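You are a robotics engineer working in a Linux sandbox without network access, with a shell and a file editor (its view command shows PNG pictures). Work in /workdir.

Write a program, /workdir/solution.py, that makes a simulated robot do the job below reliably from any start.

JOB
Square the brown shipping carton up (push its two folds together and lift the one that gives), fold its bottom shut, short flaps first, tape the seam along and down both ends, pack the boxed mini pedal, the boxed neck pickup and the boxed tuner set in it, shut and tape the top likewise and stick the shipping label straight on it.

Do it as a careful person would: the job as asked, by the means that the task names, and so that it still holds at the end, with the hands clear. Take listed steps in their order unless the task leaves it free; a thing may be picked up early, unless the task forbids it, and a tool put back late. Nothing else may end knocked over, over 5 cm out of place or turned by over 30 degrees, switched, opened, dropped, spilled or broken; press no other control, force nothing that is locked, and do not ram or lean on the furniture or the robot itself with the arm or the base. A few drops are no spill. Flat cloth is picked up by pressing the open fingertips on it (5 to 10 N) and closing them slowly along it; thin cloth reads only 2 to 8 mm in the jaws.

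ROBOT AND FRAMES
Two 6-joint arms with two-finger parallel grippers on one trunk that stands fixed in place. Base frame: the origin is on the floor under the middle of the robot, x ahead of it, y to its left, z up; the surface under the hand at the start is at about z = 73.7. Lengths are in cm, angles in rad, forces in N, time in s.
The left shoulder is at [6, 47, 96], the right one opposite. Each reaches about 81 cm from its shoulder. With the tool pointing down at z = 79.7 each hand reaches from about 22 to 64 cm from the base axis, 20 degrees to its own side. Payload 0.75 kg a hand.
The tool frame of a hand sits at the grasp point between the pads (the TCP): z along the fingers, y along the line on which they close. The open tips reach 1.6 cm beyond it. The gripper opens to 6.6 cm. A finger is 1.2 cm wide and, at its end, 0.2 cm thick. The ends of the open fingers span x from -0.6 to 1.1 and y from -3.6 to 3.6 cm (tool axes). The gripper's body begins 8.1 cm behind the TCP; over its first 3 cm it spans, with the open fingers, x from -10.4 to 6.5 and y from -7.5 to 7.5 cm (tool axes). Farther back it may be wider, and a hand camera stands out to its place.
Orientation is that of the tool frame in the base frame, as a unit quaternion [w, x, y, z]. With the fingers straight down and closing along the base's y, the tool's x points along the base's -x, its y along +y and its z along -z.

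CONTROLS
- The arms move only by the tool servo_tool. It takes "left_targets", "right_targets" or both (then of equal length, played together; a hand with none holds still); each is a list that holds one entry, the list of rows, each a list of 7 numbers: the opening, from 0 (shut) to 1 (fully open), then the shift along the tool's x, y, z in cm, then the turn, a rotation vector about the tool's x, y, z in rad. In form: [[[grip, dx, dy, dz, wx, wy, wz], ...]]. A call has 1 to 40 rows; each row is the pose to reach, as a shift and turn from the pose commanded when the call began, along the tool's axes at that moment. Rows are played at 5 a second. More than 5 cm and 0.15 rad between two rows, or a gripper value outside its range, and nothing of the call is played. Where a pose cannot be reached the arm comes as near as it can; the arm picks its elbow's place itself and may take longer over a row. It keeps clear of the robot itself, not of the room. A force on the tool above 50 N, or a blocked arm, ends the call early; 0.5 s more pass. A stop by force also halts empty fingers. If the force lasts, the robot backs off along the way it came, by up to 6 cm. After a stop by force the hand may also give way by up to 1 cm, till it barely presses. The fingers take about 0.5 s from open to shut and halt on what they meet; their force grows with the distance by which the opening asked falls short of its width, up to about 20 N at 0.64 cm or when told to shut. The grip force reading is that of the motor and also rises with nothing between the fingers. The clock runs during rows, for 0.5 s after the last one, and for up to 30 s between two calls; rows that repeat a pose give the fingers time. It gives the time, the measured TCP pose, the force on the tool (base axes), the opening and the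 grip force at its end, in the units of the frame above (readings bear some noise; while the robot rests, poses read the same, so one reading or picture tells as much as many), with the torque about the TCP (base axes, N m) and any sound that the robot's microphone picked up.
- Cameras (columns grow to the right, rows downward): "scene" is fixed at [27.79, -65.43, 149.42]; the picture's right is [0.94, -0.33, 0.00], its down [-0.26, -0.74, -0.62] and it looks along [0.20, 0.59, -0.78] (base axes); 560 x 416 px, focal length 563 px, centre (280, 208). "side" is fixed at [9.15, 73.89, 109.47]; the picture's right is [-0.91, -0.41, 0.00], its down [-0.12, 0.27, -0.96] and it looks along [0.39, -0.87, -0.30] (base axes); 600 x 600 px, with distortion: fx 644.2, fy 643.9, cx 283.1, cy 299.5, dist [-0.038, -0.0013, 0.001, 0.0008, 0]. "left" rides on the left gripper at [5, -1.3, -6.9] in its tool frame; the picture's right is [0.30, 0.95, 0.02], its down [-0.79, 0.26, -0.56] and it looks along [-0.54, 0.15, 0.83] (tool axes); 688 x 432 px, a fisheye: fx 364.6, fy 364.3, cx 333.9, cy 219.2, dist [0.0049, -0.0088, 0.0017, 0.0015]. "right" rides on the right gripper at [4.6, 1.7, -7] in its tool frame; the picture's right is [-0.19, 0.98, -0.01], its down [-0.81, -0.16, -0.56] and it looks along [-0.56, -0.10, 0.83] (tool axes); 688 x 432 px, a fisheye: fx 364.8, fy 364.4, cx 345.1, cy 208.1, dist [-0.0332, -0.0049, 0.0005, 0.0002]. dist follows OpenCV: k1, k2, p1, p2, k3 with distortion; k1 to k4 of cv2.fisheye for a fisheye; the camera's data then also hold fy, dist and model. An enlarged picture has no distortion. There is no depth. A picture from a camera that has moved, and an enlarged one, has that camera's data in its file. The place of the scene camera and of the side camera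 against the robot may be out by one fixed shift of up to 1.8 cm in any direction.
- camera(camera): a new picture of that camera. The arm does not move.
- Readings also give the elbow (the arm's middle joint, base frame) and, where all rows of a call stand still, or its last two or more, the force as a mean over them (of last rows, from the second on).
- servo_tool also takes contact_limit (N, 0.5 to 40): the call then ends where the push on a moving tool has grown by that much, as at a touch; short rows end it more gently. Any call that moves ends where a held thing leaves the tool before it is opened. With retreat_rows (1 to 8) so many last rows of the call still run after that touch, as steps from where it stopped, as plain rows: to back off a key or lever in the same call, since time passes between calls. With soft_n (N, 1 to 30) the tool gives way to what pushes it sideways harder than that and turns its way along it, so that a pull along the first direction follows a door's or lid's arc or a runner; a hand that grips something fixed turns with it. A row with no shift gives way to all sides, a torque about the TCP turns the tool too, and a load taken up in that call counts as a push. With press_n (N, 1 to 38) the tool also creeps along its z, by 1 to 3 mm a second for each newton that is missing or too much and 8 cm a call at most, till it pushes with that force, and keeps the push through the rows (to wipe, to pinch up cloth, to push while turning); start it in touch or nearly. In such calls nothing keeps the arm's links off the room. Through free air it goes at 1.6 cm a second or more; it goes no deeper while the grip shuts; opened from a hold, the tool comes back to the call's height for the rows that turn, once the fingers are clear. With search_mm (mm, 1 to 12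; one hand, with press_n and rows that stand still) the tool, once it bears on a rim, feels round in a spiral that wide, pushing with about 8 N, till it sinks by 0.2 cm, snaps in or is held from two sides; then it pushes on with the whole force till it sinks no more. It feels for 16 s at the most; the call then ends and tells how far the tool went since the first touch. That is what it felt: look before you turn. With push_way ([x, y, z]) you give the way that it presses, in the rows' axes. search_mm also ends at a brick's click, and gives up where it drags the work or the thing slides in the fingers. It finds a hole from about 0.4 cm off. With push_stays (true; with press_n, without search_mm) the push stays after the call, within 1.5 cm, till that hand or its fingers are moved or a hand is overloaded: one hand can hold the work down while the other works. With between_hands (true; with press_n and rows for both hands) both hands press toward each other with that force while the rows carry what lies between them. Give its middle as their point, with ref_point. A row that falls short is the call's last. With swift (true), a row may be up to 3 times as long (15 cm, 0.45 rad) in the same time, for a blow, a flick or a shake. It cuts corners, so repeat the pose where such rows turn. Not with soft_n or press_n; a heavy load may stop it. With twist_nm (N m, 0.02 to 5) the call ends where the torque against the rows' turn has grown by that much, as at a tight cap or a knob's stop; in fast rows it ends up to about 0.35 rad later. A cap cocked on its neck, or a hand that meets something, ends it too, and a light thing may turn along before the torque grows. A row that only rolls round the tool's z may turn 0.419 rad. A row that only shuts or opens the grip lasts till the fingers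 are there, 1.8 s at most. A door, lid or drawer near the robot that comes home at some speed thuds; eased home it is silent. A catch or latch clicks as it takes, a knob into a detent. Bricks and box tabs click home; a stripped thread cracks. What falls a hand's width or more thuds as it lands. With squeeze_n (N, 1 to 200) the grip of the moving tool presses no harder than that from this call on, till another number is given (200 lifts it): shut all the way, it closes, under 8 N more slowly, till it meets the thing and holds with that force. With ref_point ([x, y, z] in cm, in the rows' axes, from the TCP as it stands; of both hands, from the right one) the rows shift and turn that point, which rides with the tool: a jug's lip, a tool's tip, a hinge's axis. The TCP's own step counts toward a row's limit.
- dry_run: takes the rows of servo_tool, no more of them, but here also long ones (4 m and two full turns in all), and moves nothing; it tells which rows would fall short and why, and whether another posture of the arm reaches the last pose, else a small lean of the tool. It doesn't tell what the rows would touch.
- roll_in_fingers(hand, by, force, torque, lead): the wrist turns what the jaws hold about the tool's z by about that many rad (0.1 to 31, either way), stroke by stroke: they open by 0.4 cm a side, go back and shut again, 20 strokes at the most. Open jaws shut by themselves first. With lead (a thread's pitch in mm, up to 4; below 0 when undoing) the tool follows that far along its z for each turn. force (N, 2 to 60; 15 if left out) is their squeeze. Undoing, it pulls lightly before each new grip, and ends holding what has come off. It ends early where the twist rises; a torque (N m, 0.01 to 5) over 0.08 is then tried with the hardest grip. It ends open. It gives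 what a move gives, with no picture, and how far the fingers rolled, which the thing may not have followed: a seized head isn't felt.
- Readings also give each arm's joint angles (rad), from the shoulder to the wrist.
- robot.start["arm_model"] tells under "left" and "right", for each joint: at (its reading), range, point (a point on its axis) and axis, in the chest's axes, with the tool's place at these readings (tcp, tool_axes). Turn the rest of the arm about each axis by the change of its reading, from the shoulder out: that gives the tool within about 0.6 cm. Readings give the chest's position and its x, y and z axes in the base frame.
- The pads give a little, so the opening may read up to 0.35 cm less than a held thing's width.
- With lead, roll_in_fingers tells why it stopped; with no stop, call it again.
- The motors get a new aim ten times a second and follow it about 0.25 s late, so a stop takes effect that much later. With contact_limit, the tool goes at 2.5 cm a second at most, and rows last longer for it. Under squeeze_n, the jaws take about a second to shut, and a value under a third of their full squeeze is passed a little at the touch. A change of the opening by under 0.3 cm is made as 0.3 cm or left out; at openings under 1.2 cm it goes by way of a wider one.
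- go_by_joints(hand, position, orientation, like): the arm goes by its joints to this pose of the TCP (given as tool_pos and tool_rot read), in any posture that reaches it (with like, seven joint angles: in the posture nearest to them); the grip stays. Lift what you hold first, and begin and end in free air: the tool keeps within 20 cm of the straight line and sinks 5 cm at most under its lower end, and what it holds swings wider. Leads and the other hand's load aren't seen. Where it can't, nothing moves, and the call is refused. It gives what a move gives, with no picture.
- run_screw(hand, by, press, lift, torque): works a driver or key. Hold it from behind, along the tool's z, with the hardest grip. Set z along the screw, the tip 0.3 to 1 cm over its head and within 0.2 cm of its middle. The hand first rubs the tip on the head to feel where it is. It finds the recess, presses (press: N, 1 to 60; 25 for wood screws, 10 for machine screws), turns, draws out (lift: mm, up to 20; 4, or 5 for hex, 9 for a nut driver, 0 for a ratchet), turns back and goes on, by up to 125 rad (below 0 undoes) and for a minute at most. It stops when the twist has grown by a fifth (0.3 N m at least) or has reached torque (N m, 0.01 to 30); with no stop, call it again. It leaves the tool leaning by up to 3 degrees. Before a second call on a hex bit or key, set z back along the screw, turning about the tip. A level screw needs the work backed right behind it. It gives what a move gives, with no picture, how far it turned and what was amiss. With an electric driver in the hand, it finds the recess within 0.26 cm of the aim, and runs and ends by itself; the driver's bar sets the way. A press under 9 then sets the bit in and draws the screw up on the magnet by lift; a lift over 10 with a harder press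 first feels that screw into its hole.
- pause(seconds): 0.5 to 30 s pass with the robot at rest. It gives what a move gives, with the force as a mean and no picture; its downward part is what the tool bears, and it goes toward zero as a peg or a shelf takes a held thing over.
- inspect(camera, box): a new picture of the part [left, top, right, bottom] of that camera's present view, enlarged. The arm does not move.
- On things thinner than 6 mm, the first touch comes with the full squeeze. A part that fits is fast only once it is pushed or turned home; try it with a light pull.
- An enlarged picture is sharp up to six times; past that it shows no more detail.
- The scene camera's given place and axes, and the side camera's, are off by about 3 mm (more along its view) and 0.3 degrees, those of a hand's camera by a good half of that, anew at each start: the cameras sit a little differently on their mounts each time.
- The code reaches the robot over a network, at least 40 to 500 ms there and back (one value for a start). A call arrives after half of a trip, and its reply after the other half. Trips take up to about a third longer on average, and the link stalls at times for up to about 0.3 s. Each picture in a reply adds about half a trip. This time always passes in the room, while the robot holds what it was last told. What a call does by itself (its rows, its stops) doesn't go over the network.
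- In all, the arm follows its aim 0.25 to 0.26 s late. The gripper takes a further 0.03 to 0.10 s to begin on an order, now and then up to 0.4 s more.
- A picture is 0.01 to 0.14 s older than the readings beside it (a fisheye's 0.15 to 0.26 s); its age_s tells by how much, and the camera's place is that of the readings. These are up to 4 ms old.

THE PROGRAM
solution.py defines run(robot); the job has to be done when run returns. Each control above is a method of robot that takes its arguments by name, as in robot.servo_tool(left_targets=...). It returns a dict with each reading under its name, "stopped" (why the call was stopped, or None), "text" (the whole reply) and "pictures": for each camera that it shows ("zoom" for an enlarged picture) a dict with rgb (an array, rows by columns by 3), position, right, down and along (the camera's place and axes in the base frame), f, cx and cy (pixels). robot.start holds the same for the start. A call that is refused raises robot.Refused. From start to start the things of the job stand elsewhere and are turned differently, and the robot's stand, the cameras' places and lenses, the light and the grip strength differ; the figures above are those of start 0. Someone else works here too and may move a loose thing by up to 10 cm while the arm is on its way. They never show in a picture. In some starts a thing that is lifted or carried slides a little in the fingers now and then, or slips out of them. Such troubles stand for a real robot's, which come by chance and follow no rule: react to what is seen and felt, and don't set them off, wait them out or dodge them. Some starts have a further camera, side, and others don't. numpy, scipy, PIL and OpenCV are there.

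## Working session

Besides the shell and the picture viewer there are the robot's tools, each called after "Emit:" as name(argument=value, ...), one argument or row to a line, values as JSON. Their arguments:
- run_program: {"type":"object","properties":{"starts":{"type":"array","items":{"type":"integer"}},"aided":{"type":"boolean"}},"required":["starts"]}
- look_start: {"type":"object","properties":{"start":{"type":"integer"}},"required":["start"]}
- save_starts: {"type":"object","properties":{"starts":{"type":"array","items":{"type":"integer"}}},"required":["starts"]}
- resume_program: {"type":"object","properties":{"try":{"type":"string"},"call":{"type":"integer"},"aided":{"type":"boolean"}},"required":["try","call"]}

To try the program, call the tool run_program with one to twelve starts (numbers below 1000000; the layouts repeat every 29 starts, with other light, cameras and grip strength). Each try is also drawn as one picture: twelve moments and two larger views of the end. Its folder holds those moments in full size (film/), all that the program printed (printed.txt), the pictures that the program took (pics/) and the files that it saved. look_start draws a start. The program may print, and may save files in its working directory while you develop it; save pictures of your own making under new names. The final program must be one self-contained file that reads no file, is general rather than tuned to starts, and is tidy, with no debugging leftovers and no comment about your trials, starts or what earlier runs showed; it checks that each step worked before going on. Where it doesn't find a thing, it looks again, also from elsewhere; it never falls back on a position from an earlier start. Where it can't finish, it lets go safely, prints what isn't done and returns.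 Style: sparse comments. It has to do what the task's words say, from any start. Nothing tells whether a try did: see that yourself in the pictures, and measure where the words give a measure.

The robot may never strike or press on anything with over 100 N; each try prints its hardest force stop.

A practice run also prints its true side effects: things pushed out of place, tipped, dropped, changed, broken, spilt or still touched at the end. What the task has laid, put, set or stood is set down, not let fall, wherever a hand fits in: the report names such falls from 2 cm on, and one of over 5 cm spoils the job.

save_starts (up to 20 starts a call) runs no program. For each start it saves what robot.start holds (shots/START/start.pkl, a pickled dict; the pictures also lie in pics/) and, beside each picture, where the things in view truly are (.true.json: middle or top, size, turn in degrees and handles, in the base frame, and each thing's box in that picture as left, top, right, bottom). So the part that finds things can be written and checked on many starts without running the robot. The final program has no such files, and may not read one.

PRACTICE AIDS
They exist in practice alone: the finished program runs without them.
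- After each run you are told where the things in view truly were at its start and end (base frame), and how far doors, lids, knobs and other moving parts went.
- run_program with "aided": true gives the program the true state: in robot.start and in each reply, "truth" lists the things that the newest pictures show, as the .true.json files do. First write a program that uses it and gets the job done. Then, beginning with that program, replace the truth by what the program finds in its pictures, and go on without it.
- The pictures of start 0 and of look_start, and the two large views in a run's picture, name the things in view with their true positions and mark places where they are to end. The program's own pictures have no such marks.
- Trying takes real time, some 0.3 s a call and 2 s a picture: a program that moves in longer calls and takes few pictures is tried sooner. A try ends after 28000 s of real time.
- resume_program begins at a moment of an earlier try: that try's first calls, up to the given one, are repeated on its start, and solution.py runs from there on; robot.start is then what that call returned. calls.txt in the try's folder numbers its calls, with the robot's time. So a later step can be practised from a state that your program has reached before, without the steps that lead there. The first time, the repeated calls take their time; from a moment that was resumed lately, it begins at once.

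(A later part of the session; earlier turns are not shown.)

Emit:
run_program(
  starts=[1,3,4,5,6,8,9,10],
  aided=true,
)

```text
start 1: the program ran to its end; ended at 555 s after 298 calls; force stops 5, the hardest at 55 N; side effects: none; picture: runs/075_start1/film.png
truly, at the start (base frame, cm): boxed mini pedal middle [36.4, 24.5, 75.8], turned 64.0 degrees; brown shipping carton inside top [42.6, -8.6, 82.6], turned -94.0 degrees; boxed neck pickup middle [46.5, 20.7, 75.5], turned -5.0 degrees; boxed tuner set middle [43.4, 9.6, 75.6], turned -107.0 degrees; shipping label middle [65.6, 14.4, 81.3], turned -94.0 degrees; brown shipping carton back bottom flap middle [36.6, -25.2, 74.9], turned to 0.0 degrees (shut 90.0, open 0.0); brown shipping carton front bottom flap middle [37.7, -8.3, 73.9], turned to 0.0 degrees (shut 90.0, open 0.0); brown shipping carton back wall middle [45.9, -25.9, 74.9], turned to 178.0 degrees (shut 90.0, open 0.0); brown shipping carton right bottom flap middle [36.7, -28.8, 74.2], turned to -0.0 degrees (shut 90.0, open 0.0); brown shipping carton left bottom flap middle [38.3, -4.8, 74.6], turned to 0.0 degrees (shut 90.0, open 0.0); brown shipping carton right wall middle [45.7, -29.4, 74.2], turned to 2.0 degrees (shut 90.0, open 0.0); brown shipping carton left wall middle [47.3, -5.4, 74.6], turned to 2.0 degrees (shut 90.0, open 0.0); brown shipping carton back top flap middle [55.3, -26.5, 74.9], turned to 0.0 degrees (shut 90.0, open 0.0); brown shipping carton front top flap middle [56.4, -9.5, 73.9], turned to 0.0 degrees (shut 90.0, open 0.0); brown shipping carton right top flap middle [54.7, -30.0, 74.2], turned to -0.0 degrees (shut 90.0, open 0.0); brown shipping carton left top flap middle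 [56.3, -6.0, 74.6], turned to 0.0 degrees (shut 90.0, open 0.0)
truly, at the end (base frame, cm): boxed mini pedal middle [36.4, 24.5, 75.8], turned 64.0 degrees; brown shipping carton inside top [30.2, -29.0, 83.1], turned -89.0 degrees; boxed neck pickup middle [29.4, -12.5, 77.2], turned -82.0 degrees; boxed tuner set middle [51.6, 27.7, 75.6], turned 1.0 degrees; shipping label middle [65.6, 14.4, 81.3], turned -94.0 degrees; brown shipping carton left wall middle [34.5, -19.7, 82.4], turned to 69.8 degrees (shut 90.0, open 0.0); brown shipping carton left bottom flap middle [26.3, -22.1, 81.9], turned to 33.7 degrees (shut 90.0, open 0.0); brown shipping carton left top flap middle [43.5, -19.6, 82.0], turned to 1.2 degrees (shut 90.0, open 0.0); brown shipping carton front bottom flap middle [25.1, -29.2, 73.8], turned to -11.2 degrees (shut 90.0, open 0.0); brown shipping carton front top flap middle [43.8, -28.9, 74.1], turned to 1.9 degrees (shut 90.0, open 0.0); brown shipping carton back wall middle [35.1, -34.7, 90.7], turned to 110.2 degrees (shut 90.0, open 0.0); brown shipping carton back bottom flap middle [25.8, -34.8, 91.9], turned to -12.2 degrees (shut 90.0, open 0.0); brown shipping carton back top flap middle [44.4, -34.5, 90.3], turned to 1.1 degrees (shut 90.0, open 0.0); brown shipping carton right bottom flap middle [26.7, -41.9, 83.7], turned to 34.1 degrees (shut 90.0, open 0.0); brown shipping carton right wall middle [35.0, -44.0, 82.6], turned to 69.8 degrees (shut 90.0, open 0.0); brown shipping carton right top flap middle [44.0, -43.8, 82.3], turned to 0.9 degrees (shut 90.0, open 0.0)
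truly, parts that move: brown shipping carton back bottom flap turns from 90 (shut) to 0 (open) degrees: 0 at the start, -28.9 to 3.2 on the way, -12.2 at the end; brown shipping carton front bottom flap turns from 90 (shut) to 0 (open) degrees: 0 at the start, -30.1 to 3.2 on the way, -11.2 at the end; brown shipping carton back wall turns from 90 (shut) to 0 (open) degrees: 178 at the start, 45 to 178 on the way, 110.2 at the end; brown shipping carton right bottom flap turns from 90 (shut) to 0 (open) degrees: -0 at the start, -0.1 to 83.4 on the way, 34.1 at the end; brown shipping carton left bottom flap turns from 90 (shut) to 0 (open) degrees: 0 at the start, 0 to 84.1 on the way, 33.7 at the end; brown shipping carton right wall turns from 90 (shut) to 0 (open) degrees: 2 at the start, 2 to 135 on the way, 69.8 at the end; brown shipping carton left wall turns from 90 (shut) to 0 (open) degrees: 2 at the start, 2 to 135 on the way, 69.8 at the end; brown shipping carton back top flap turns from 90 (shut) to 0 (open) degrees: 0 at the start, 0 to 10 on the way, 1.1 at the end

start 3: the program ran to its end; ended at 567 s after 311 calls; force stops 1, the hardest at 50 N; side effects: none; picture: runs/075_start3/film.png
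truly, at the start (base frame, cm): brown shipping carton middle [32.7, -7.9, 74.5], turned -90.0 degrees; boxed mini pedal middle [46.7, 23.7, 76.4], turned 76.0 degrees; brown shipping carton inside top [28.2, -7.9, 83.2], turned -90.0 degrees; boxed neck pickup middle [30.2, 18.5, 76.1], turned -103.0 degrees; boxed tuner set middle [38.3, 25.1, 76.2], turned -98.0 degrees; shipping label middle [59.7, 22.0, 81.8], turned -62.0 degrees; power plug middle [46.8, 33.1, 74.9], turned -111.0 degrees; power lead middle [36.9, 36.9, 74.6]; label feeder middle [62.0, 23.2, 78.1], turned -62.0 degrees; power plug middle [47.1, 40.7, 74.9], turned -71.0 degrees; brown shipping carton left bottom flap middle [23.7, -4.4, 75.2], turned to 0.0 degrees (shut 90.0, open 0.0); brown shipping carton left wall middle [32.7, -4.4, 75.2], turned to 2.0 degrees (shut 90.0, open 0.0); patch plug middle [43.7, 48.7, 75.0], turned -68.0 degrees; brown shipping carton front bottom flap middle [23.3, -7.9, 74.5], turned to 0.0 degrees (shut 90.0, open 0.0); patch lead middle [33.4, 46.7, 74.7]; brown shipping carton left top flap middle [41.7, -4.4, 75.2], turned to 0.0 degrees (shut 90.0, open 0.0)
truly, at the end (base frame, cm): brown shipping carton middle [29.0, -2.8, 80.3], turned 90.0 degrees; boxed mini pedal middle [46.7, 23.7, 76.4], turned 76.0 degrees; brown shipping carton inside top [37.5, -2.8, 75.5], turned 90.0 degrees; boxed neck pickup middle [52.3, 33.9, 76.1], turned 157.0 degrees; boxed tuner set middle [38.3, 25.1, 76.2], turned -98.0 degrees; shipping label middle [59.7, 22.0, 81.8], turned -62.0 degrees; power plug middle [46.8, 32.8, 74.9], turned -113.0 degrees; power plug middle [47.1, 40.7, 74.9], turned -71.0 degrees; label feeder middle [62.0, 23.2, 78.1],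 turned -62.0 degrees; power lead middle [36.9, 36.9, 74.6]; patch plug middle [43.7, 48.7, 75.0], turned -68.0 degrees; patch plug middle [42.1, 51.8, 75.0], turned -74.0 degrees; patch lead middle [33.4, 46.7, 74.7]; brown shipping carton right top flap middle [38.1, 9.1, 88.9], turned to -0.0 degrees (shut 90.0, open 0.0); power plug middle [45.5, 59.8, 74.9], turned -93.0 degrees; brown shipping carton left top flap middle [38.1, -15.2, 88.9], turned to 1.2 degrees (shut 90.0, open 0.0)
truly, parts that move: brown shipping carton left bottom flap turns from 90 (shut) to 0 (open) degrees: 0 at the start, 0 to 150.8 on the way, 89.7 at the end; brown shipping carton left wall turns from 90 (shut) to 0 (open) degrees: 2 at the start, 2 to 135 on the way, 92 at the end; brown shipping carton front bottom flap turns from 90 (shut) to 0 (open) degrees: 0 at the start, -1.4 to 90.3 on the way, 87.5 at the end; brown shipping carton left top flap turns from 90 (shut) to 0 (open) degrees: 0 at the start, 0 to 1.2 on the way, 1.2 at the end; brown shipping carton back wall turns from 90 (shut) to 0 (open) degrees: 178 at the start, 45 to 178 on the way, 88 at the end; brown shipping carton back bottom flap turns from 90 (shut) to 0 (open) degrees: 0 at the start, -1.3 to 90.3 on the way, 87.5 at the end; brown shipping carton right wall turns from 90 (shut) to 0 (open) degrees: 2 at the start, 2 to 135 on the way, 92 at the end; brown shipping carton right bottom flap turns from 90 (shut) to 0 (open) degrees: -0 at the start, -0 to 150.9 on the way, 89.7 at the end

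start 4: the program ran to its end; ended at 426 s after 246 calls; force stops 1, the hardest at 50 N; side effects: ship gun is still touched; picture: runs/075_start4/film.png
truly, at the start (base frame, cm): brown shipping carton middle [40.8, -17.7, 73.3], turned -92.0 degrees; boxed mini pedal middle [40.5, 7.2, 75.2], turned 84.0 degrees; brown shipping carton inside top [36.3, -17.6, 82.0], turned -92.0 degrees; boxed neck pickup middle [48.1, 7.7, 74.9], turned 80.0 degrees; boxed tuner set middle [31.6, 3.6, 75.0], turned -103.0 degrees; shipping label middle [59.3, 8.2, 80.6], turned -78.0 degrees; brown shipping carton left wall middle [40.9, -14.2, 74.0], turned to 2.0 degrees (shut 90.0, open 0.0); brown shipping carton left bottom flap middle [31.9, -13.9, 74.0], turned to 0.0 degrees (shut 90.0, open 0.0); brown shipping carton front bottom flap middle [31.4, -17.4, 73.3], turned to 0.0 degrees (shut 90.0, open 0.0); brown shipping carton back wall middle [40.1, -34.7, 74.3], turned to 178.0 degrees (shut 90.0, open 0.0); brown shipping carton back bottom flap middle [30.7, -34.3, 74.3], turned to 0.0 degrees (shut 90.0, open 0.0); power lead middle [42.1, 26.2, 73.4]; brown shipping carton left top flap middle [49.9, -14.6, 74.0], turned to 0.0 degrees (shut 90.0, open 0.0); brown shipping carton front top flap middle [50.1, -18.1, 73.3], turned to 0.0 degrees (shut 90.0, open 0.0); brown shipping carton right wall middle [40.0, -38.2, 73.6], turned to 2.0 degrees (shut 90.0, open 0.0); brown shipping carton right bottom flap middle [31.0, -37.9, 73.6], turned to -0.0 degrees (shut 90.0, open 0.0)
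truly, at the end (base frame, cm): brown shipping carton middle [31.1, -7.0, 86.8], turned 2.0 degrees; boxed mini pedal middle [33.6, 17.6, 75.2], turned -179.0 degrees; brown shipping carton inside top [30.8, 1.7, 91.2], turned 2.0 degrees; boxed neck pickup middle [49.9, 19.6, 74.9], turned -180.0 degrees; boxed tuner set middle [33.4, 31.7, 75.0], turned 0.0 degrees; shipping label middle [59.3, 8.2, 80.6], turned -78.0 degrees; red tape gun middle [40.2, -2.8, 119.9], turned 0.0 degrees; brown shipping carton back bottom flap middle [31.1, 10.4, 96.1], turned to 0.5 degrees (shut 90.0, open 0.0); brown shipping carton right bottom flap middle [39.3, 2.2, 93.2], turned to 65.7 degrees (shut 90.0, open 0.0); brown shipping carton right wall middle [43.3, 2.2, 86.8], turned to 87.7 degrees (shut 90.0, open 0.0); brown shipping carton front bottom flap middle [31.1, -6.9, 96.1], turned to 0.4 degrees (shut 90.0, open 0.0); brown shipping carton back wall middle [31.1, 10.4, 86.8], turned to 92.3 degrees (shut 90.0, open 0.0); brown shipping carton left bottom flap middle [21.3, 1.3, 95.0], turned to 33.4 degrees (shut 90.0, open 0.0); brown shipping carton right top flap middle [43.3, 2.2, 77.8], turned to -0.0 degrees (shut 90.0, open 0.0); brown shipping carton back top flap middle [31.1, 10.4, 77.4], turned to 0.1 degrees (shut 90.0, open 0.0); label feeder middle [61.8, 8.8, 76.9], turned -78.0 degrees
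truly, parts that move: brown shipping carton left wall turns from 90 (shut) to 0 (open) degrees: 2 at the start, 2 to 135 on the way, 87.7 at the end; brown shipping carton left bottom flap turns from 90 (shut) to 0 (open) degrees: 0 at the start, 0 to 83.9 on the way, 33.4 at the end; brown shipping carton front bottom flap turns from 90 (shut) to 0 (open) degrees: 0 at the start, -5.3 to 2.5 on the way, 0.4 at the end; brown shipping carton back wall turns from 90 (shut) to 0 (open) degrees: 178 at the start, 45 to 178 on the way, 92.3 at the end; brown shipping carton back bottom flap turns from 90 (shut) to 0 (open) degrees: 0 at the start, -6.2 to 4.9 on the way, 0.5 at the end; brown shipping carton left top flap turns from 90 (shut) to 0 (open) degrees: 0 at the start, 0 to 0 on the way, 0 at the end; brown shipping carton front top flap turns from 90 (shut) to 0 (open) degrees: 0 at the start, -0.1 to 1.6 on the way, 0.5 at the end; brown shipping carton right wall turns from 90 (shut) to 0 (open) degrees: 2 at the start, 2 to 135 on the way, 87.7 at the end

start 5: the program ran to its end; ended at 568 s after 323 calls; force stops 0; side effects: ship pedal is still touched; picture: runs/075_start5/film.png
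truly, at the start (base frame, cm): brown shipping carton middle [44.2, -4.5, 73.7], turned -84.0 degrees; boxed mini pedal middle [27.8, 12.7, 75.6], turned 100.0 degrees; brown shipping carton inside top [39.8, -5.0, 82.3], turned -84.0 degrees; boxed neck pickup middle [36.8, 19.0, 75.3], turned -87.0 degrees; boxed tuner set middle [44.1, 14.5, 75.4], turned -96.0 degrees; shipping label middle [58.5, 21.7, 81.0], turned -84.0 degrees; brown shipping carton front bottom flap middle [34.9, -5.5, 73.7], turned to 0.0 degrees (shut 90.0, open 0.0); brown shipping carton left bottom flap middle [34.9, -2.0, 74.3], turned to 0.0 degrees (shut 90.0, open 0.0); brown shipping carton back bottom flap middle [36.7, -22.4, 74.6], turned to 0.0 degrees (shut 90.0, open 0.0); brown shipping carton left wall middle [43.8, -1.0, 74.3], turned to 2.0 degrees (shut 90.0, open 0.0); brown shipping carton back wall middle [46.1, -21.4, 74.6], turned to 178.0 degrees (shut 90.0, open 0.0); brown shipping carton right bottom flap middle [37.5, -25.9, 74.0], turned to -0.0 degrees (shut 90.0, open 0.0); brown shipping carton right wall middle [46.4, -24.9, 74.0], turned to 2.0 degrees (shut 90.0, open 0.0); power lead middle [34.4, 37.5, 74.1]; brown shipping carton left top flap middle [52.8, 0.0, 74.3], turned to 0.0 degrees (shut 90.0, open 0.0); brown shipping carton front top flap middle [53.5, -3.5, 73.7], turned to 0.0 degrees (shut 90.0, open 0.0)
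truly, at the end (base frame, cm): brown shipping carton middle [33.0, 3.0, 74.7], turned -17.0 degrees; boxed mini pedal middle [40.2, 5.7, 87.4], turned -107.0 degrees; boxed neck pickup middle [41.3, -4.4, 76.7], turned -17.0 degrees; boxed tuner set middle [48.0, 36.0, 75.4], turned 134.0 degrees; shipping label middle [58.5, 21.7, 81.0], turned -84.0 degrees; brown shipping carton front bottom flap middle [35.7, 12.0, 74.7], turned to -0.6 degrees (shut 90.0, open 0.0); brown shipping carton left wall middle [29.6, 4.1, 74.0], turned to 2.0 degrees (shut 90.0, open 0.0); brown shipping carton left bottom flap middle [32.3, 12.7, 74.1], turned to 0.9 degrees (shut 90.0, open 0.0); brown shipping carton back wall middle [49.2, -2.0, 73.7], turned to 178.0 degrees (shut 90.0, open 0.0); brown shipping carton back bottom flap middle [52.0, 7.0, 73.7], turned to -0.3 degrees (shut 90.0, open 0.0); brown shipping carton front top flap middle [30.2, -5.9, 75.0], turned to -5.3 degrees (shut 90.0, open 0.0); brown shipping carton right wall middle [52.6, -3.0, 74.4], turned to 2.0 degrees (shut 90.0, open 0.0); brown shipping carton right bottom flap middle [55.2, 5.6, 74.3], turned to 0.7 degrees (shut 90.0, open 0.0); brown shipping carton left top flap middle [27.0, -4.5, 74.0], turned to 0.9 degrees (shut 90.0, open 0.0); brown shipping carton back top flap middle [46.4, -11.0, 73.7], turned to 1.0 degrees (shut 90.0, open 0.0); brown shipping carton right top flap middle [49.9, -11.6, 74.4], turned to -0.6 degrees (shut 90.0, open 0.0)
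truly, parts that move: brown shipping carton front bottom flap turns from 90 (shut) to 0 (open) degrees: 0 at the start, -11 to 4.4 on the way, -0.6 at the end; brown shipping carton left bottom flap turns from 90 (shut) to 0 (open) degrees: 0 at the start, -2.7 to 2.1 on the way, 0.9 at the end; brown shipping carton back bottom flap turns from 90 (shut) to 0 (open) degrees: 0 at the start, -4 to 2 on the way, -0.3 at the end; brown shipping carton left wall turns from 90 (shut) to 0 (open) degrees: 2 at the start, 2 to 135 on the way, 2 at the end; brown shipping carton back wall turns from 90 (shut) to 0 (open) degrees: 178 at the start, 45 to 178 on the way, 178 at the end; brown shipping carton right bottom flap turns from 90 (shut) to 0 (open) degrees: -0 at the start, -1.4 to 25.9 on the way, 0.7 at the end; brown shipping carton right wall turns from 90 (shut) to 0 (open) degrees: 2 at the start, 2 to 135 on the way, 2 at the end; brown shipping carton left top flap turns from 90 (shut) to 0 (open) degrees: 0 at the start, 0 to 1 on the way, 0.9 at the end

start 6: the program ran to its end; ended at 80 s after 58 calls; force stops 0; side effects: none; picture: runs/075_start6/film.png
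truly, at the start (base frame, cm): brown shipping carton middle [43.5, -14.8, 73.3], turned -95.0 degrees; boxed mini pedal middle [52.1, 8.9, 75.2], turned -95.0 degrees; brown shipping carton inside top [39.0, -14.5, 81.9], turned -95.0 degrees; boxed neck pickup middle [43.3, 10.1, 74.9], turned -87.0 degrees; boxed tuner set middle [34.6, 19.1, 75.0], turned 65.0 degrees; shipping label middle [62.4, 8.2, 80.6], turned -95.0 degrees; brown shipping carton left bottom flap middle [34.8, -10.6, 74.0], turned to 0.0 degrees (shut 90.0, open 0.0); brown shipping carton front bottom flap middle [34.1, -14.1, 73.3], turned to 0.0 degrees (shut 90.0, open 0.0); brown shipping carton left wall middle [43.8, -11.3, 74.0], turned to 2.0 degrees (shut 90.0, open 0.0); brown shipping carton back bottom flap middle [32.7, -31.0, 74.3], turned to 0.0 degrees (shut 90.0, open 0.0); brown shipping carton back wall middle [42.1, -31.7, 74.3], turned to 178.0 degrees (shut 90.0, open 0.0); brown shipping carton right bottom flap middle [32.8, -34.5, 73.6], turned to -0.0 degrees (shut 90.0, open 0.0); brown shipping carton left top flap middle [52.7, -12.0, 74.0], turned to 0.0 degrees (shut 90.0, open 0.0); brown shipping carton front top flap middle [52.8, -15.6, 73.3], turned to 0.0 degrees (shut 90.0, open 0.0); brown shipping carton right wall middle [41.8, -35.3, 73.6], turned to 2.0 degrees (shut 90.0, open 0.0); brown shipping carton back top flap middle [51.4, -32.5, 74.3], turned to 0.0 degrees (shut 90.0, open 0.0)
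truly, at the end (base frame, cm): brown shipping carton middle [43.5, -14.8, 73.3], turned -95.0 degrees; boxed mini pedal middle [52.1, 8.9, 75.2], turned -95.0 degrees; brown shipping carton inside top [39.0, -14.5, 81.9], turned -95.0 degrees; boxed neck pickup middle [43.3, 10.1, 74.9], turned -87.0 degrees; boxed tuner set middle [34.6, 19.1, 75.0], turned 65.0 degrees; shipping label middle [62.4, 8.2, 80.6], turned -95.0 degrees; label feeder middle [65.0, 8.0, 76.8], turned -95.0 degrees; power plug middle [49.0, 26.8, 73.6], turned -94.0 degrees; power plug middle [49.6, 29.0, 73.6], turned -91.0 degrees; brown shipping carton left top flap middle [52.7, -12.0, 74.0], turned to 0.0 degrees (shut 90.0, open 0.0); brown shipping carton left wall middle [43.8, -11.3, 74.0], turned to 2.0 degrees (shut 90.0, open 0.0); power lead middle [39.3, 28.9, 73.4]; brown shipping carton left bottom flap middle [34.8, -10.6, 74.0], turned to 0.0 degrees (shut 90.0, open 0.0); brown shipping carton front bottom flap middle [34.1, -14.1, 73.3], turned to 0.0 degrees (shut 90.0, open 0.0); brown shipping carton front top flap middle [52.8, -15.6, 73.3], turned to 0.0 degrees (shut 90.0, open 0.0); patch plug middle [52.1, 36.9, 73.8], turned -83.0 degrees
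truly, parts that move: brown shipping carton left bottom flap turns from 90 (shut) to 0 (open) degrees: 0 at the start, 0 to 0 on the way, 0 at the end; brown shipping carton front bottom flap turns from 90 (shut) to 0 (open) degrees: 0 at the start, 0 to 0 on the way, 0 at the end; brown shipping carton left wall turns from 90 (shut) to 0 (open) degrees: 2 at the start, 2 to 2 on the way, 2 at the end; brown shipping carton back bottom flap turns from 90 (shut) to 0 (open) degrees: 0 at the start, 0 to 0 on the way, 0 at the end; brown shipping carton back wall turns from 90 (shut) to 0 (open) degrees: 178 at the start, 178 to 178 on the way, 178 at the end; brown shipping carton right bottom flap turns from 90 (shut) to 0 (open) degrees: -0 at the start, -0 to -0 on the way, -0 at the end; brown shipping carton left top flap turns from 90 (shut) to 0 (open) degrees: 0 at the start, 0 to 0 on the way, 0 at the end; brown shipping carton front top flap turns from 90 (shut) to 0 (open) degrees: 0 at the start, 0 to 0 on the way, 0 at the end

start 8: the program ran to its end; ended at 499 s after 316 calls; force stops 1, the hardest at 50 N; side effects: none; picture: runs/075_start8/film.png
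truly, at the start (base frame, cm): brown shipping carton middle [47.6, -3.3, 74.4], turned -81.0 degrees; boxed mini pedal middle [52.1, 23.0, 76.3], turned 90.0 degrees; brown shipping carton inside top [43.2, -4.0, 83.1], turned -81.0 degrees; boxed neck pickup middle [34.0, 18.7, 76.0], turned 83.0 degrees; boxed tuner set middle [42.0, 21.9, 76.1], turned -90.0 degrees; shipping label middle [61.6, 31.5, 81.7], turned -68.0 degrees; power plug middle [45.6, 38.4, 74.8], turned -68.0 degrees; power lead middle [39.7, 41.4, 74.5]; brown shipping carton front bottom flap middle [38.3, -4.8, 74.4], turned to 0.0 degrees (shut 90.0, open 0.0); brown shipping carton left bottom flap middle [38.1, -1.2, 75.1], turned to 0.0 degrees (shut 90.0, open 0.0); label feeder middle [64.0, 32.5, 78.0], turned -68.0 degrees; power plug middle [52.2, 48.1, 74.8], turned -67.0 degrees; brown shipping carton back bottom flap middle [41.0, -21.5, 75.4], turned to 0.0 degrees (shut 90.0, open 0.0); patch plug middle [43.2, 53.8, 74.9], turned -100.0 degrees; brown shipping carton left wall middle [47.0, 0.2, 75.1], turned to 2.0 degrees (shut 90.0, open 0.0); brown shipping carton right bottom flap middle [41.9, -25.0, 74.7], turned to -0.0 degrees (shut 90.0, open 0.0)
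truly, at the end (base frame, cm): brown shipping carton middle [29.0, -3.4, 79.4], turned 90.0 degrees; boxed mini pedal middle [52.1, 23.0, 76.3], turned 90.0 degrees; brown shipping carton inside top [37.8, -3.3, 75.3], turned 90.0 degrees; boxed neck pickup middle [34.0, 18.7, 76.0], turned 83.0 degrees; boxed tuner set middle [42.0, 21.9, 76.1], turned -90.0 degrees; shipping label middle [61.6, 31.5, 81.7], turned -68.0 degrees; brown shipping carton right top flap middle [37.2, 9.2, 88.7], turned to 0.1 degrees (shut 90.0, open 0.0); brown shipping carton right wall middle [37.5, 9.2, 79.7], turned to 87.8 degrees (shut 90.0, open 0.0); brown shipping carton right bottom flap middle [37.9, 4.9, 75.0], turned to 89.7 degrees (shut 90.0, open 0.0); brown shipping carton front top flap middle [28.6, -3.4, 88.8], turned to -0.3 degrees (shut 90.0, open 0.0); brown shipping carton back top flap middle [45.9, -2.6, 89.4], turned to 1.0 degrees (shut 90.0, open 0.0); power plug middle [45.6, 38.4, 74.8], turned -68.0 degrees; power lead middle [39.7, 41.4, 74.5]; brown shipping carton back wall middle [46.3, -2.6, 80.0], turned to 92.2 degrees (shut 90.0, open 0.0); brown shipping carton front bottom flap middle [33.4, -3.3, 74.4], turned to 88.3 degrees (shut 90.0, open 0.0); brown shipping carton back bottom flap middle [42.1, -2.6, 74.7], turned to 88.1 degrees (shut 90.0, open 0.0)
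truly, parts that move: brown shipping carton front bottom flap turns from 90 (shut) to 0 (open) degrees: 0 at the start, -1.5 to 90.3 on the way, 88.3 at the end; brown shipping carton left bottom flap turns from 90 (shut) to 0 (open) degrees: 0 at the start, 0 to 152 on the way, 89.7 at the end; brown shipping carton back bottom flap turns from 90 (shut) to 0 (open) degrees: 0 at the start, -1.4 to 90.3 on the way, 88.1 at the end; brown shipping carton left wall turns from 90 (shut) to 0 (open) degrees: 2 at the start, 2 to 135 on the way, 87.8 at the end; brown shipping carton right bottom flap turns from 90 (shut) to 0 (open) degrees: -0 at the start, -0 to 151 on the way, 89.7 at the end; brown shipping carton back wall turns from 90 (shut) to 0 (open) degrees: 178 at the start, 45 to 178 on the way, 92.2 at the end; brown shipping carton right wall turns from 90 (shut) to 0 (open) degrees: 2 at the start, 2 to 135 on the way, 87.8 at the end; brown shipping carton back top flap turns from 90 (shut) to 0 (open) degrees: 0 at the start, -1.4 to 1.3 on the way, 1 at the end

start 9: the program ran to its end; ended at 680 s after 353 calls; force stops 0; side effects: none; picture: runs/075_start9/film.png
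truly, at the start (base frame, cm): brown shipping carton middle [43.3, -12.0, 74.6], turned -93.0 degrees; boxed mini pedal middle [49.6, 19.8, 76.5], turned -105.0 degrees; brown shipping carton inside top [38.9, -11.8, 83.3], turned -93.0 degrees; boxed neck pickup middle [33.3, 21.6, 76.2], turned 2.0 degrees; boxed tuner set middle [33.4, 6.3, 76.3], turned -88.0 degrees; shipping label middle [61.5, 11.6, 81.9], turned -93.0 degrees; brown shipping carton left bottom flap middle [34.5, -8.1, 75.3], turned to 0.0 degrees (shut 90.0, open 0.0); brown shipping carton front bottom flap middle [33.9, -11.6, 74.6], turned to 0.0 degrees (shut 90.0, open 0.0); brown shipping carton left wall middle [43.5, -8.5, 75.3], turned to 2.0 degrees (shut 90.0, open 0.0); brown shipping carton back bottom flap middle [33.1, -28.6, 75.6], turned to 0.0 degrees (shut 90.0, open 0.0); brown shipping carton left top flap middle [52.5, -9.0, 75.3], turned to 0.0 degrees (shut 90.0, open 0.0); brown shipping carton back wall middle [42.5, -29.0, 75.6], turned to 178.0 degrees (shut 90.0, open 0.0); brown shipping carton front top flap middle [52.7, -12.5, 74.6], turned to 0.0 degrees (shut 90.0, open 0.0); brown shipping carton right bottom flap middle [33.3, -32.1, 74.9], turned to -0.0 degrees (shut 90.0, open 0.0); brown shipping carton right wall middle [42.3, -32.5, 74.9], turned to 2.0 degrees (shut 90.0, open 0.0); patch lead middle [42.8, 55.9, 74.8]
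truly, at the end (base frame, cm): brown shipping carton middle [34.8, 10.4, 79.7], turned 11.0 degrees; boxed mini pedal middle [37.3, -0.5, 78.7], turned -82.0 degrees; boxed neck pickup middle [42.1, 8.8, 76.9], turned 11.0 degrees; boxed tuner set middle [36.8, -0.7, 83.0], turned -79.0 degrees; shipping label middle [61.5, 11.6, 81.9], turned -93.0 degrees; brown shipping carton front top flap middle [34.8, 10.6, 89.1], turned to -1.4 degrees (shut 90.0, open 0.0); brown shipping carton back top flap middle [38.6, -6.6, 89.1], turned to -1.4 degrees (shut 90.0, open 0.0); brown shipping carton left top flap middle [24.8, -0.3, 88.7], turned to 0.3 degrees (shut 90.0, open 0.0); power lead middle [37.8, 40.7, 74.7]; brown shipping carton back wall middle [38.6, -6.5, 79.7], turned to 91.9 degrees (shut 90.0, open 0.0); power plug middle [46.3, 37.9, 75.0], turned -141.0 degrees; power plug middle [47.4, 35.3, 75.0], turned -112.0 degrees; brown shipping carton right top flap middle [48.6, 4.2, 88.7], turned to 1.0 degrees (shut 90.0, open 0.0); patch plug middle [42.2, 45.0, 75.1], turned -168.0 degrees; brown shipping carton left wall middle [24.7, -0.3, 79.7], turned to 88.1 degrees (shut 90.0, open 0.0); patch plug middle [49.8, 47.6, 75.1], turned -155.0 degrees
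truly, parts that move: brown shipping carton left bottom flap turns from 90 (shut) to 0 (open) degrees: 0 at the start, 0 to 150.4 on the way, 89.7 at the end; brown shipping carton front bottom flap turns from 90 (shut) to 0 (open) degrees: 0 at the start, -0.8 to 90.3 on the way, 90 at the end; brown shipping carton left wall turns from 90 (shut) to 0 (open) degrees: 2 at the start, 2 to 135 on the way, 88.1 at the end; brown shipping carton back bottom flap turns from 90 (shut) to 0 (open) degrees: 0 at the start, 0 to 90.3 on the way, 90 at the end; brown shipping carton left top flap turns from 90 (shut) to 0 (open) degrees: 0 at the start, 0 to 0.7 on the way, 0.3 at the end; brown shipping carton back wall turns from 90 (shut) to 0 (open) degrees: 178 at the start, 45 to 178 on the way, 91.9 at the end; brown shipping carton front top flap turns from 90 (shut) to 0 (open) degrees: 0 at the start, -3.2 to 3.3 on the way, -1.4 at the end; brown shipping carton right bottom flap turns from 90 (shut) to 0 (open) degrees: -0 at the start, -0 to 149.8 on the way, 89.7 at the end

start 10: the program ran to its end; ended at 686 s after 373 calls; force stops 5, the hardest at 75 N; side effects: none; picture: runs/075_start10/film.png
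truly, at the start (base frame, cm): brown shipping carton middle [46.4, -7.3, 74.9], turned -100.0 degrees; boxed mini pedal middle [39.8, 25.4, 76.8], turned -89.0 degrees; brown shipping carton inside top [42.0, -6.5, 83.6], turned -100.0 degrees; boxed neck pickup middle [41.9, 10.1, 76.5], turned -179.0 degrees; boxed tuner set middle [28.4, 6.4, 76.6], turned -16.0 degrees; shipping label middle [55.7, 15.3, 82.3], turned -115.0 degrees; brown shipping carton left bottom flap middle [38.2, -2.2, 75.6], turned to 0.0 degrees (shut 90.0, open 0.0); brown shipping carton front bottom flap middle [37.2, -5.6, 74.9], turned to 0.0 degrees (shut 90.0, open 0.0); brown shipping carton left wall middle [47.0, -3.8, 75.6], turned to 2.0 degrees (shut 90.0, open 0.0); brown shipping carton back bottom flap middle [34.1, -22.3, 75.9], turned to 0.0 degrees (shut 90.0, open 0.0); label feeder middle [58.1, 14.2, 78.5], turned -115.0 degrees; brown shipping carton right bottom flap middle [33.8, -25.8, 75.2], turned to -0.0 degrees (shut 90.0, open 0.0); power lead middle [32.9, 38.6, 75.0]; power plug middle [44.0, 37.7, 75.3], turned -90.0 degrees; brown shipping carton back wall middle [43.3, -24.0, 75.9], turned to 178.0 degrees (shut 90.0, open 0.0); power plug middle [41.2, 40.6, 75.3], turned -121.0 degrees
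truly, at the end (base frame, cm): brown shipping carton middle [33.2, 9.2, 80.0], turned 91.0 degrees; boxed mini pedal middle [44.5, 10.6, 79.1], turned 2.0 degrees; brown shipping carton inside top [41.9, 9.4, 75.5], turned 91.0 degrees; boxed neck pickup middle [36.7, 9.8, 77.3], turned 93.0 degrees; boxed tuner set middle [32.9, 31.0, 76.6], turned -102.0 degrees; shipping label middle [56.6, 15.0, 83.3], turned -114.0 degrees; brown shipping carton right top flap middle [41.6, 22.5, 88.9], turned to -8.6 degrees (shut 90.0, open 0.0); brown shipping carton right wall middle [41.6, 21.9, 80.0], turned to 87.7 degrees (shut 90.0, open 0.0); power lead middle [32.8, 39.4, 75.0]; brown shipping carton front top flap middle [35.1, 9.2, 89.0], turned to 25.3 degrees (shut 90.0, open 0.0); power plug middle [44.0, 37.7, 75.3], turned -93.0 degrees; power plug middle [41.2, 40.7, 75.3], turned -121.0 degrees; brown shipping carton right bottom flap middle [41.9, 17.6, 75.3], turned to 89.7 degrees (shut 90.0, open 0.0); patch lead middle [34.6, 46.6, 75.1]; brown shipping carton front bottom flap middle [37.5, 9.3, 74.9], turned to 90.0 degrees (shut 90.0, open 0.0); patch plug middle [44.9, 47.2, 75.4], turned -66.0 degrees
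truly, parts that move: brown shipping carton left bottom flap turns from 90 (shut) to 0 (open) degrees: 0 at the start, 0 to 150.7 on the way, 89.9 at the end; brown shipping carton front bottom flap turns from 90 (shut) to 0 (open) degrees: 0 at the start, -1.1 to 90.3 on the way, 90 at the end; brown shipping carton left wall turns from 90 (shut) to 0 (open) degrees: 2 at the start, 2 to 135 on the way, 87.7 at the end; brown shipping carton back bottom flap turns from 90 (shut) to 0 (open) degrees: 0 at the start, 0 to 90.3 on the way, 90.1 at the end; brown shipping carton right bottom flap turns from 90 (shut) to 0 (open) degrees: -0 at the start, -0 to 151.1 on the way, 89.7 at the end; brown shipping carton back wall turns from 90 (shut) to 0 (open) degrees: 178 at the start, 45 to 178 on the way, 92.3 at the end; brown shipping carton right wall turns from 90 (shut) to 0 (open) degrees: 2 at the start, 2 to 90.8 on the way, 87.7 at the end; brown shipping carton back top flap turns from 90 (shut) to 0 (open) degrees: 0 at the start, -1.9 to 1.8 on the way, 0 at the end
```

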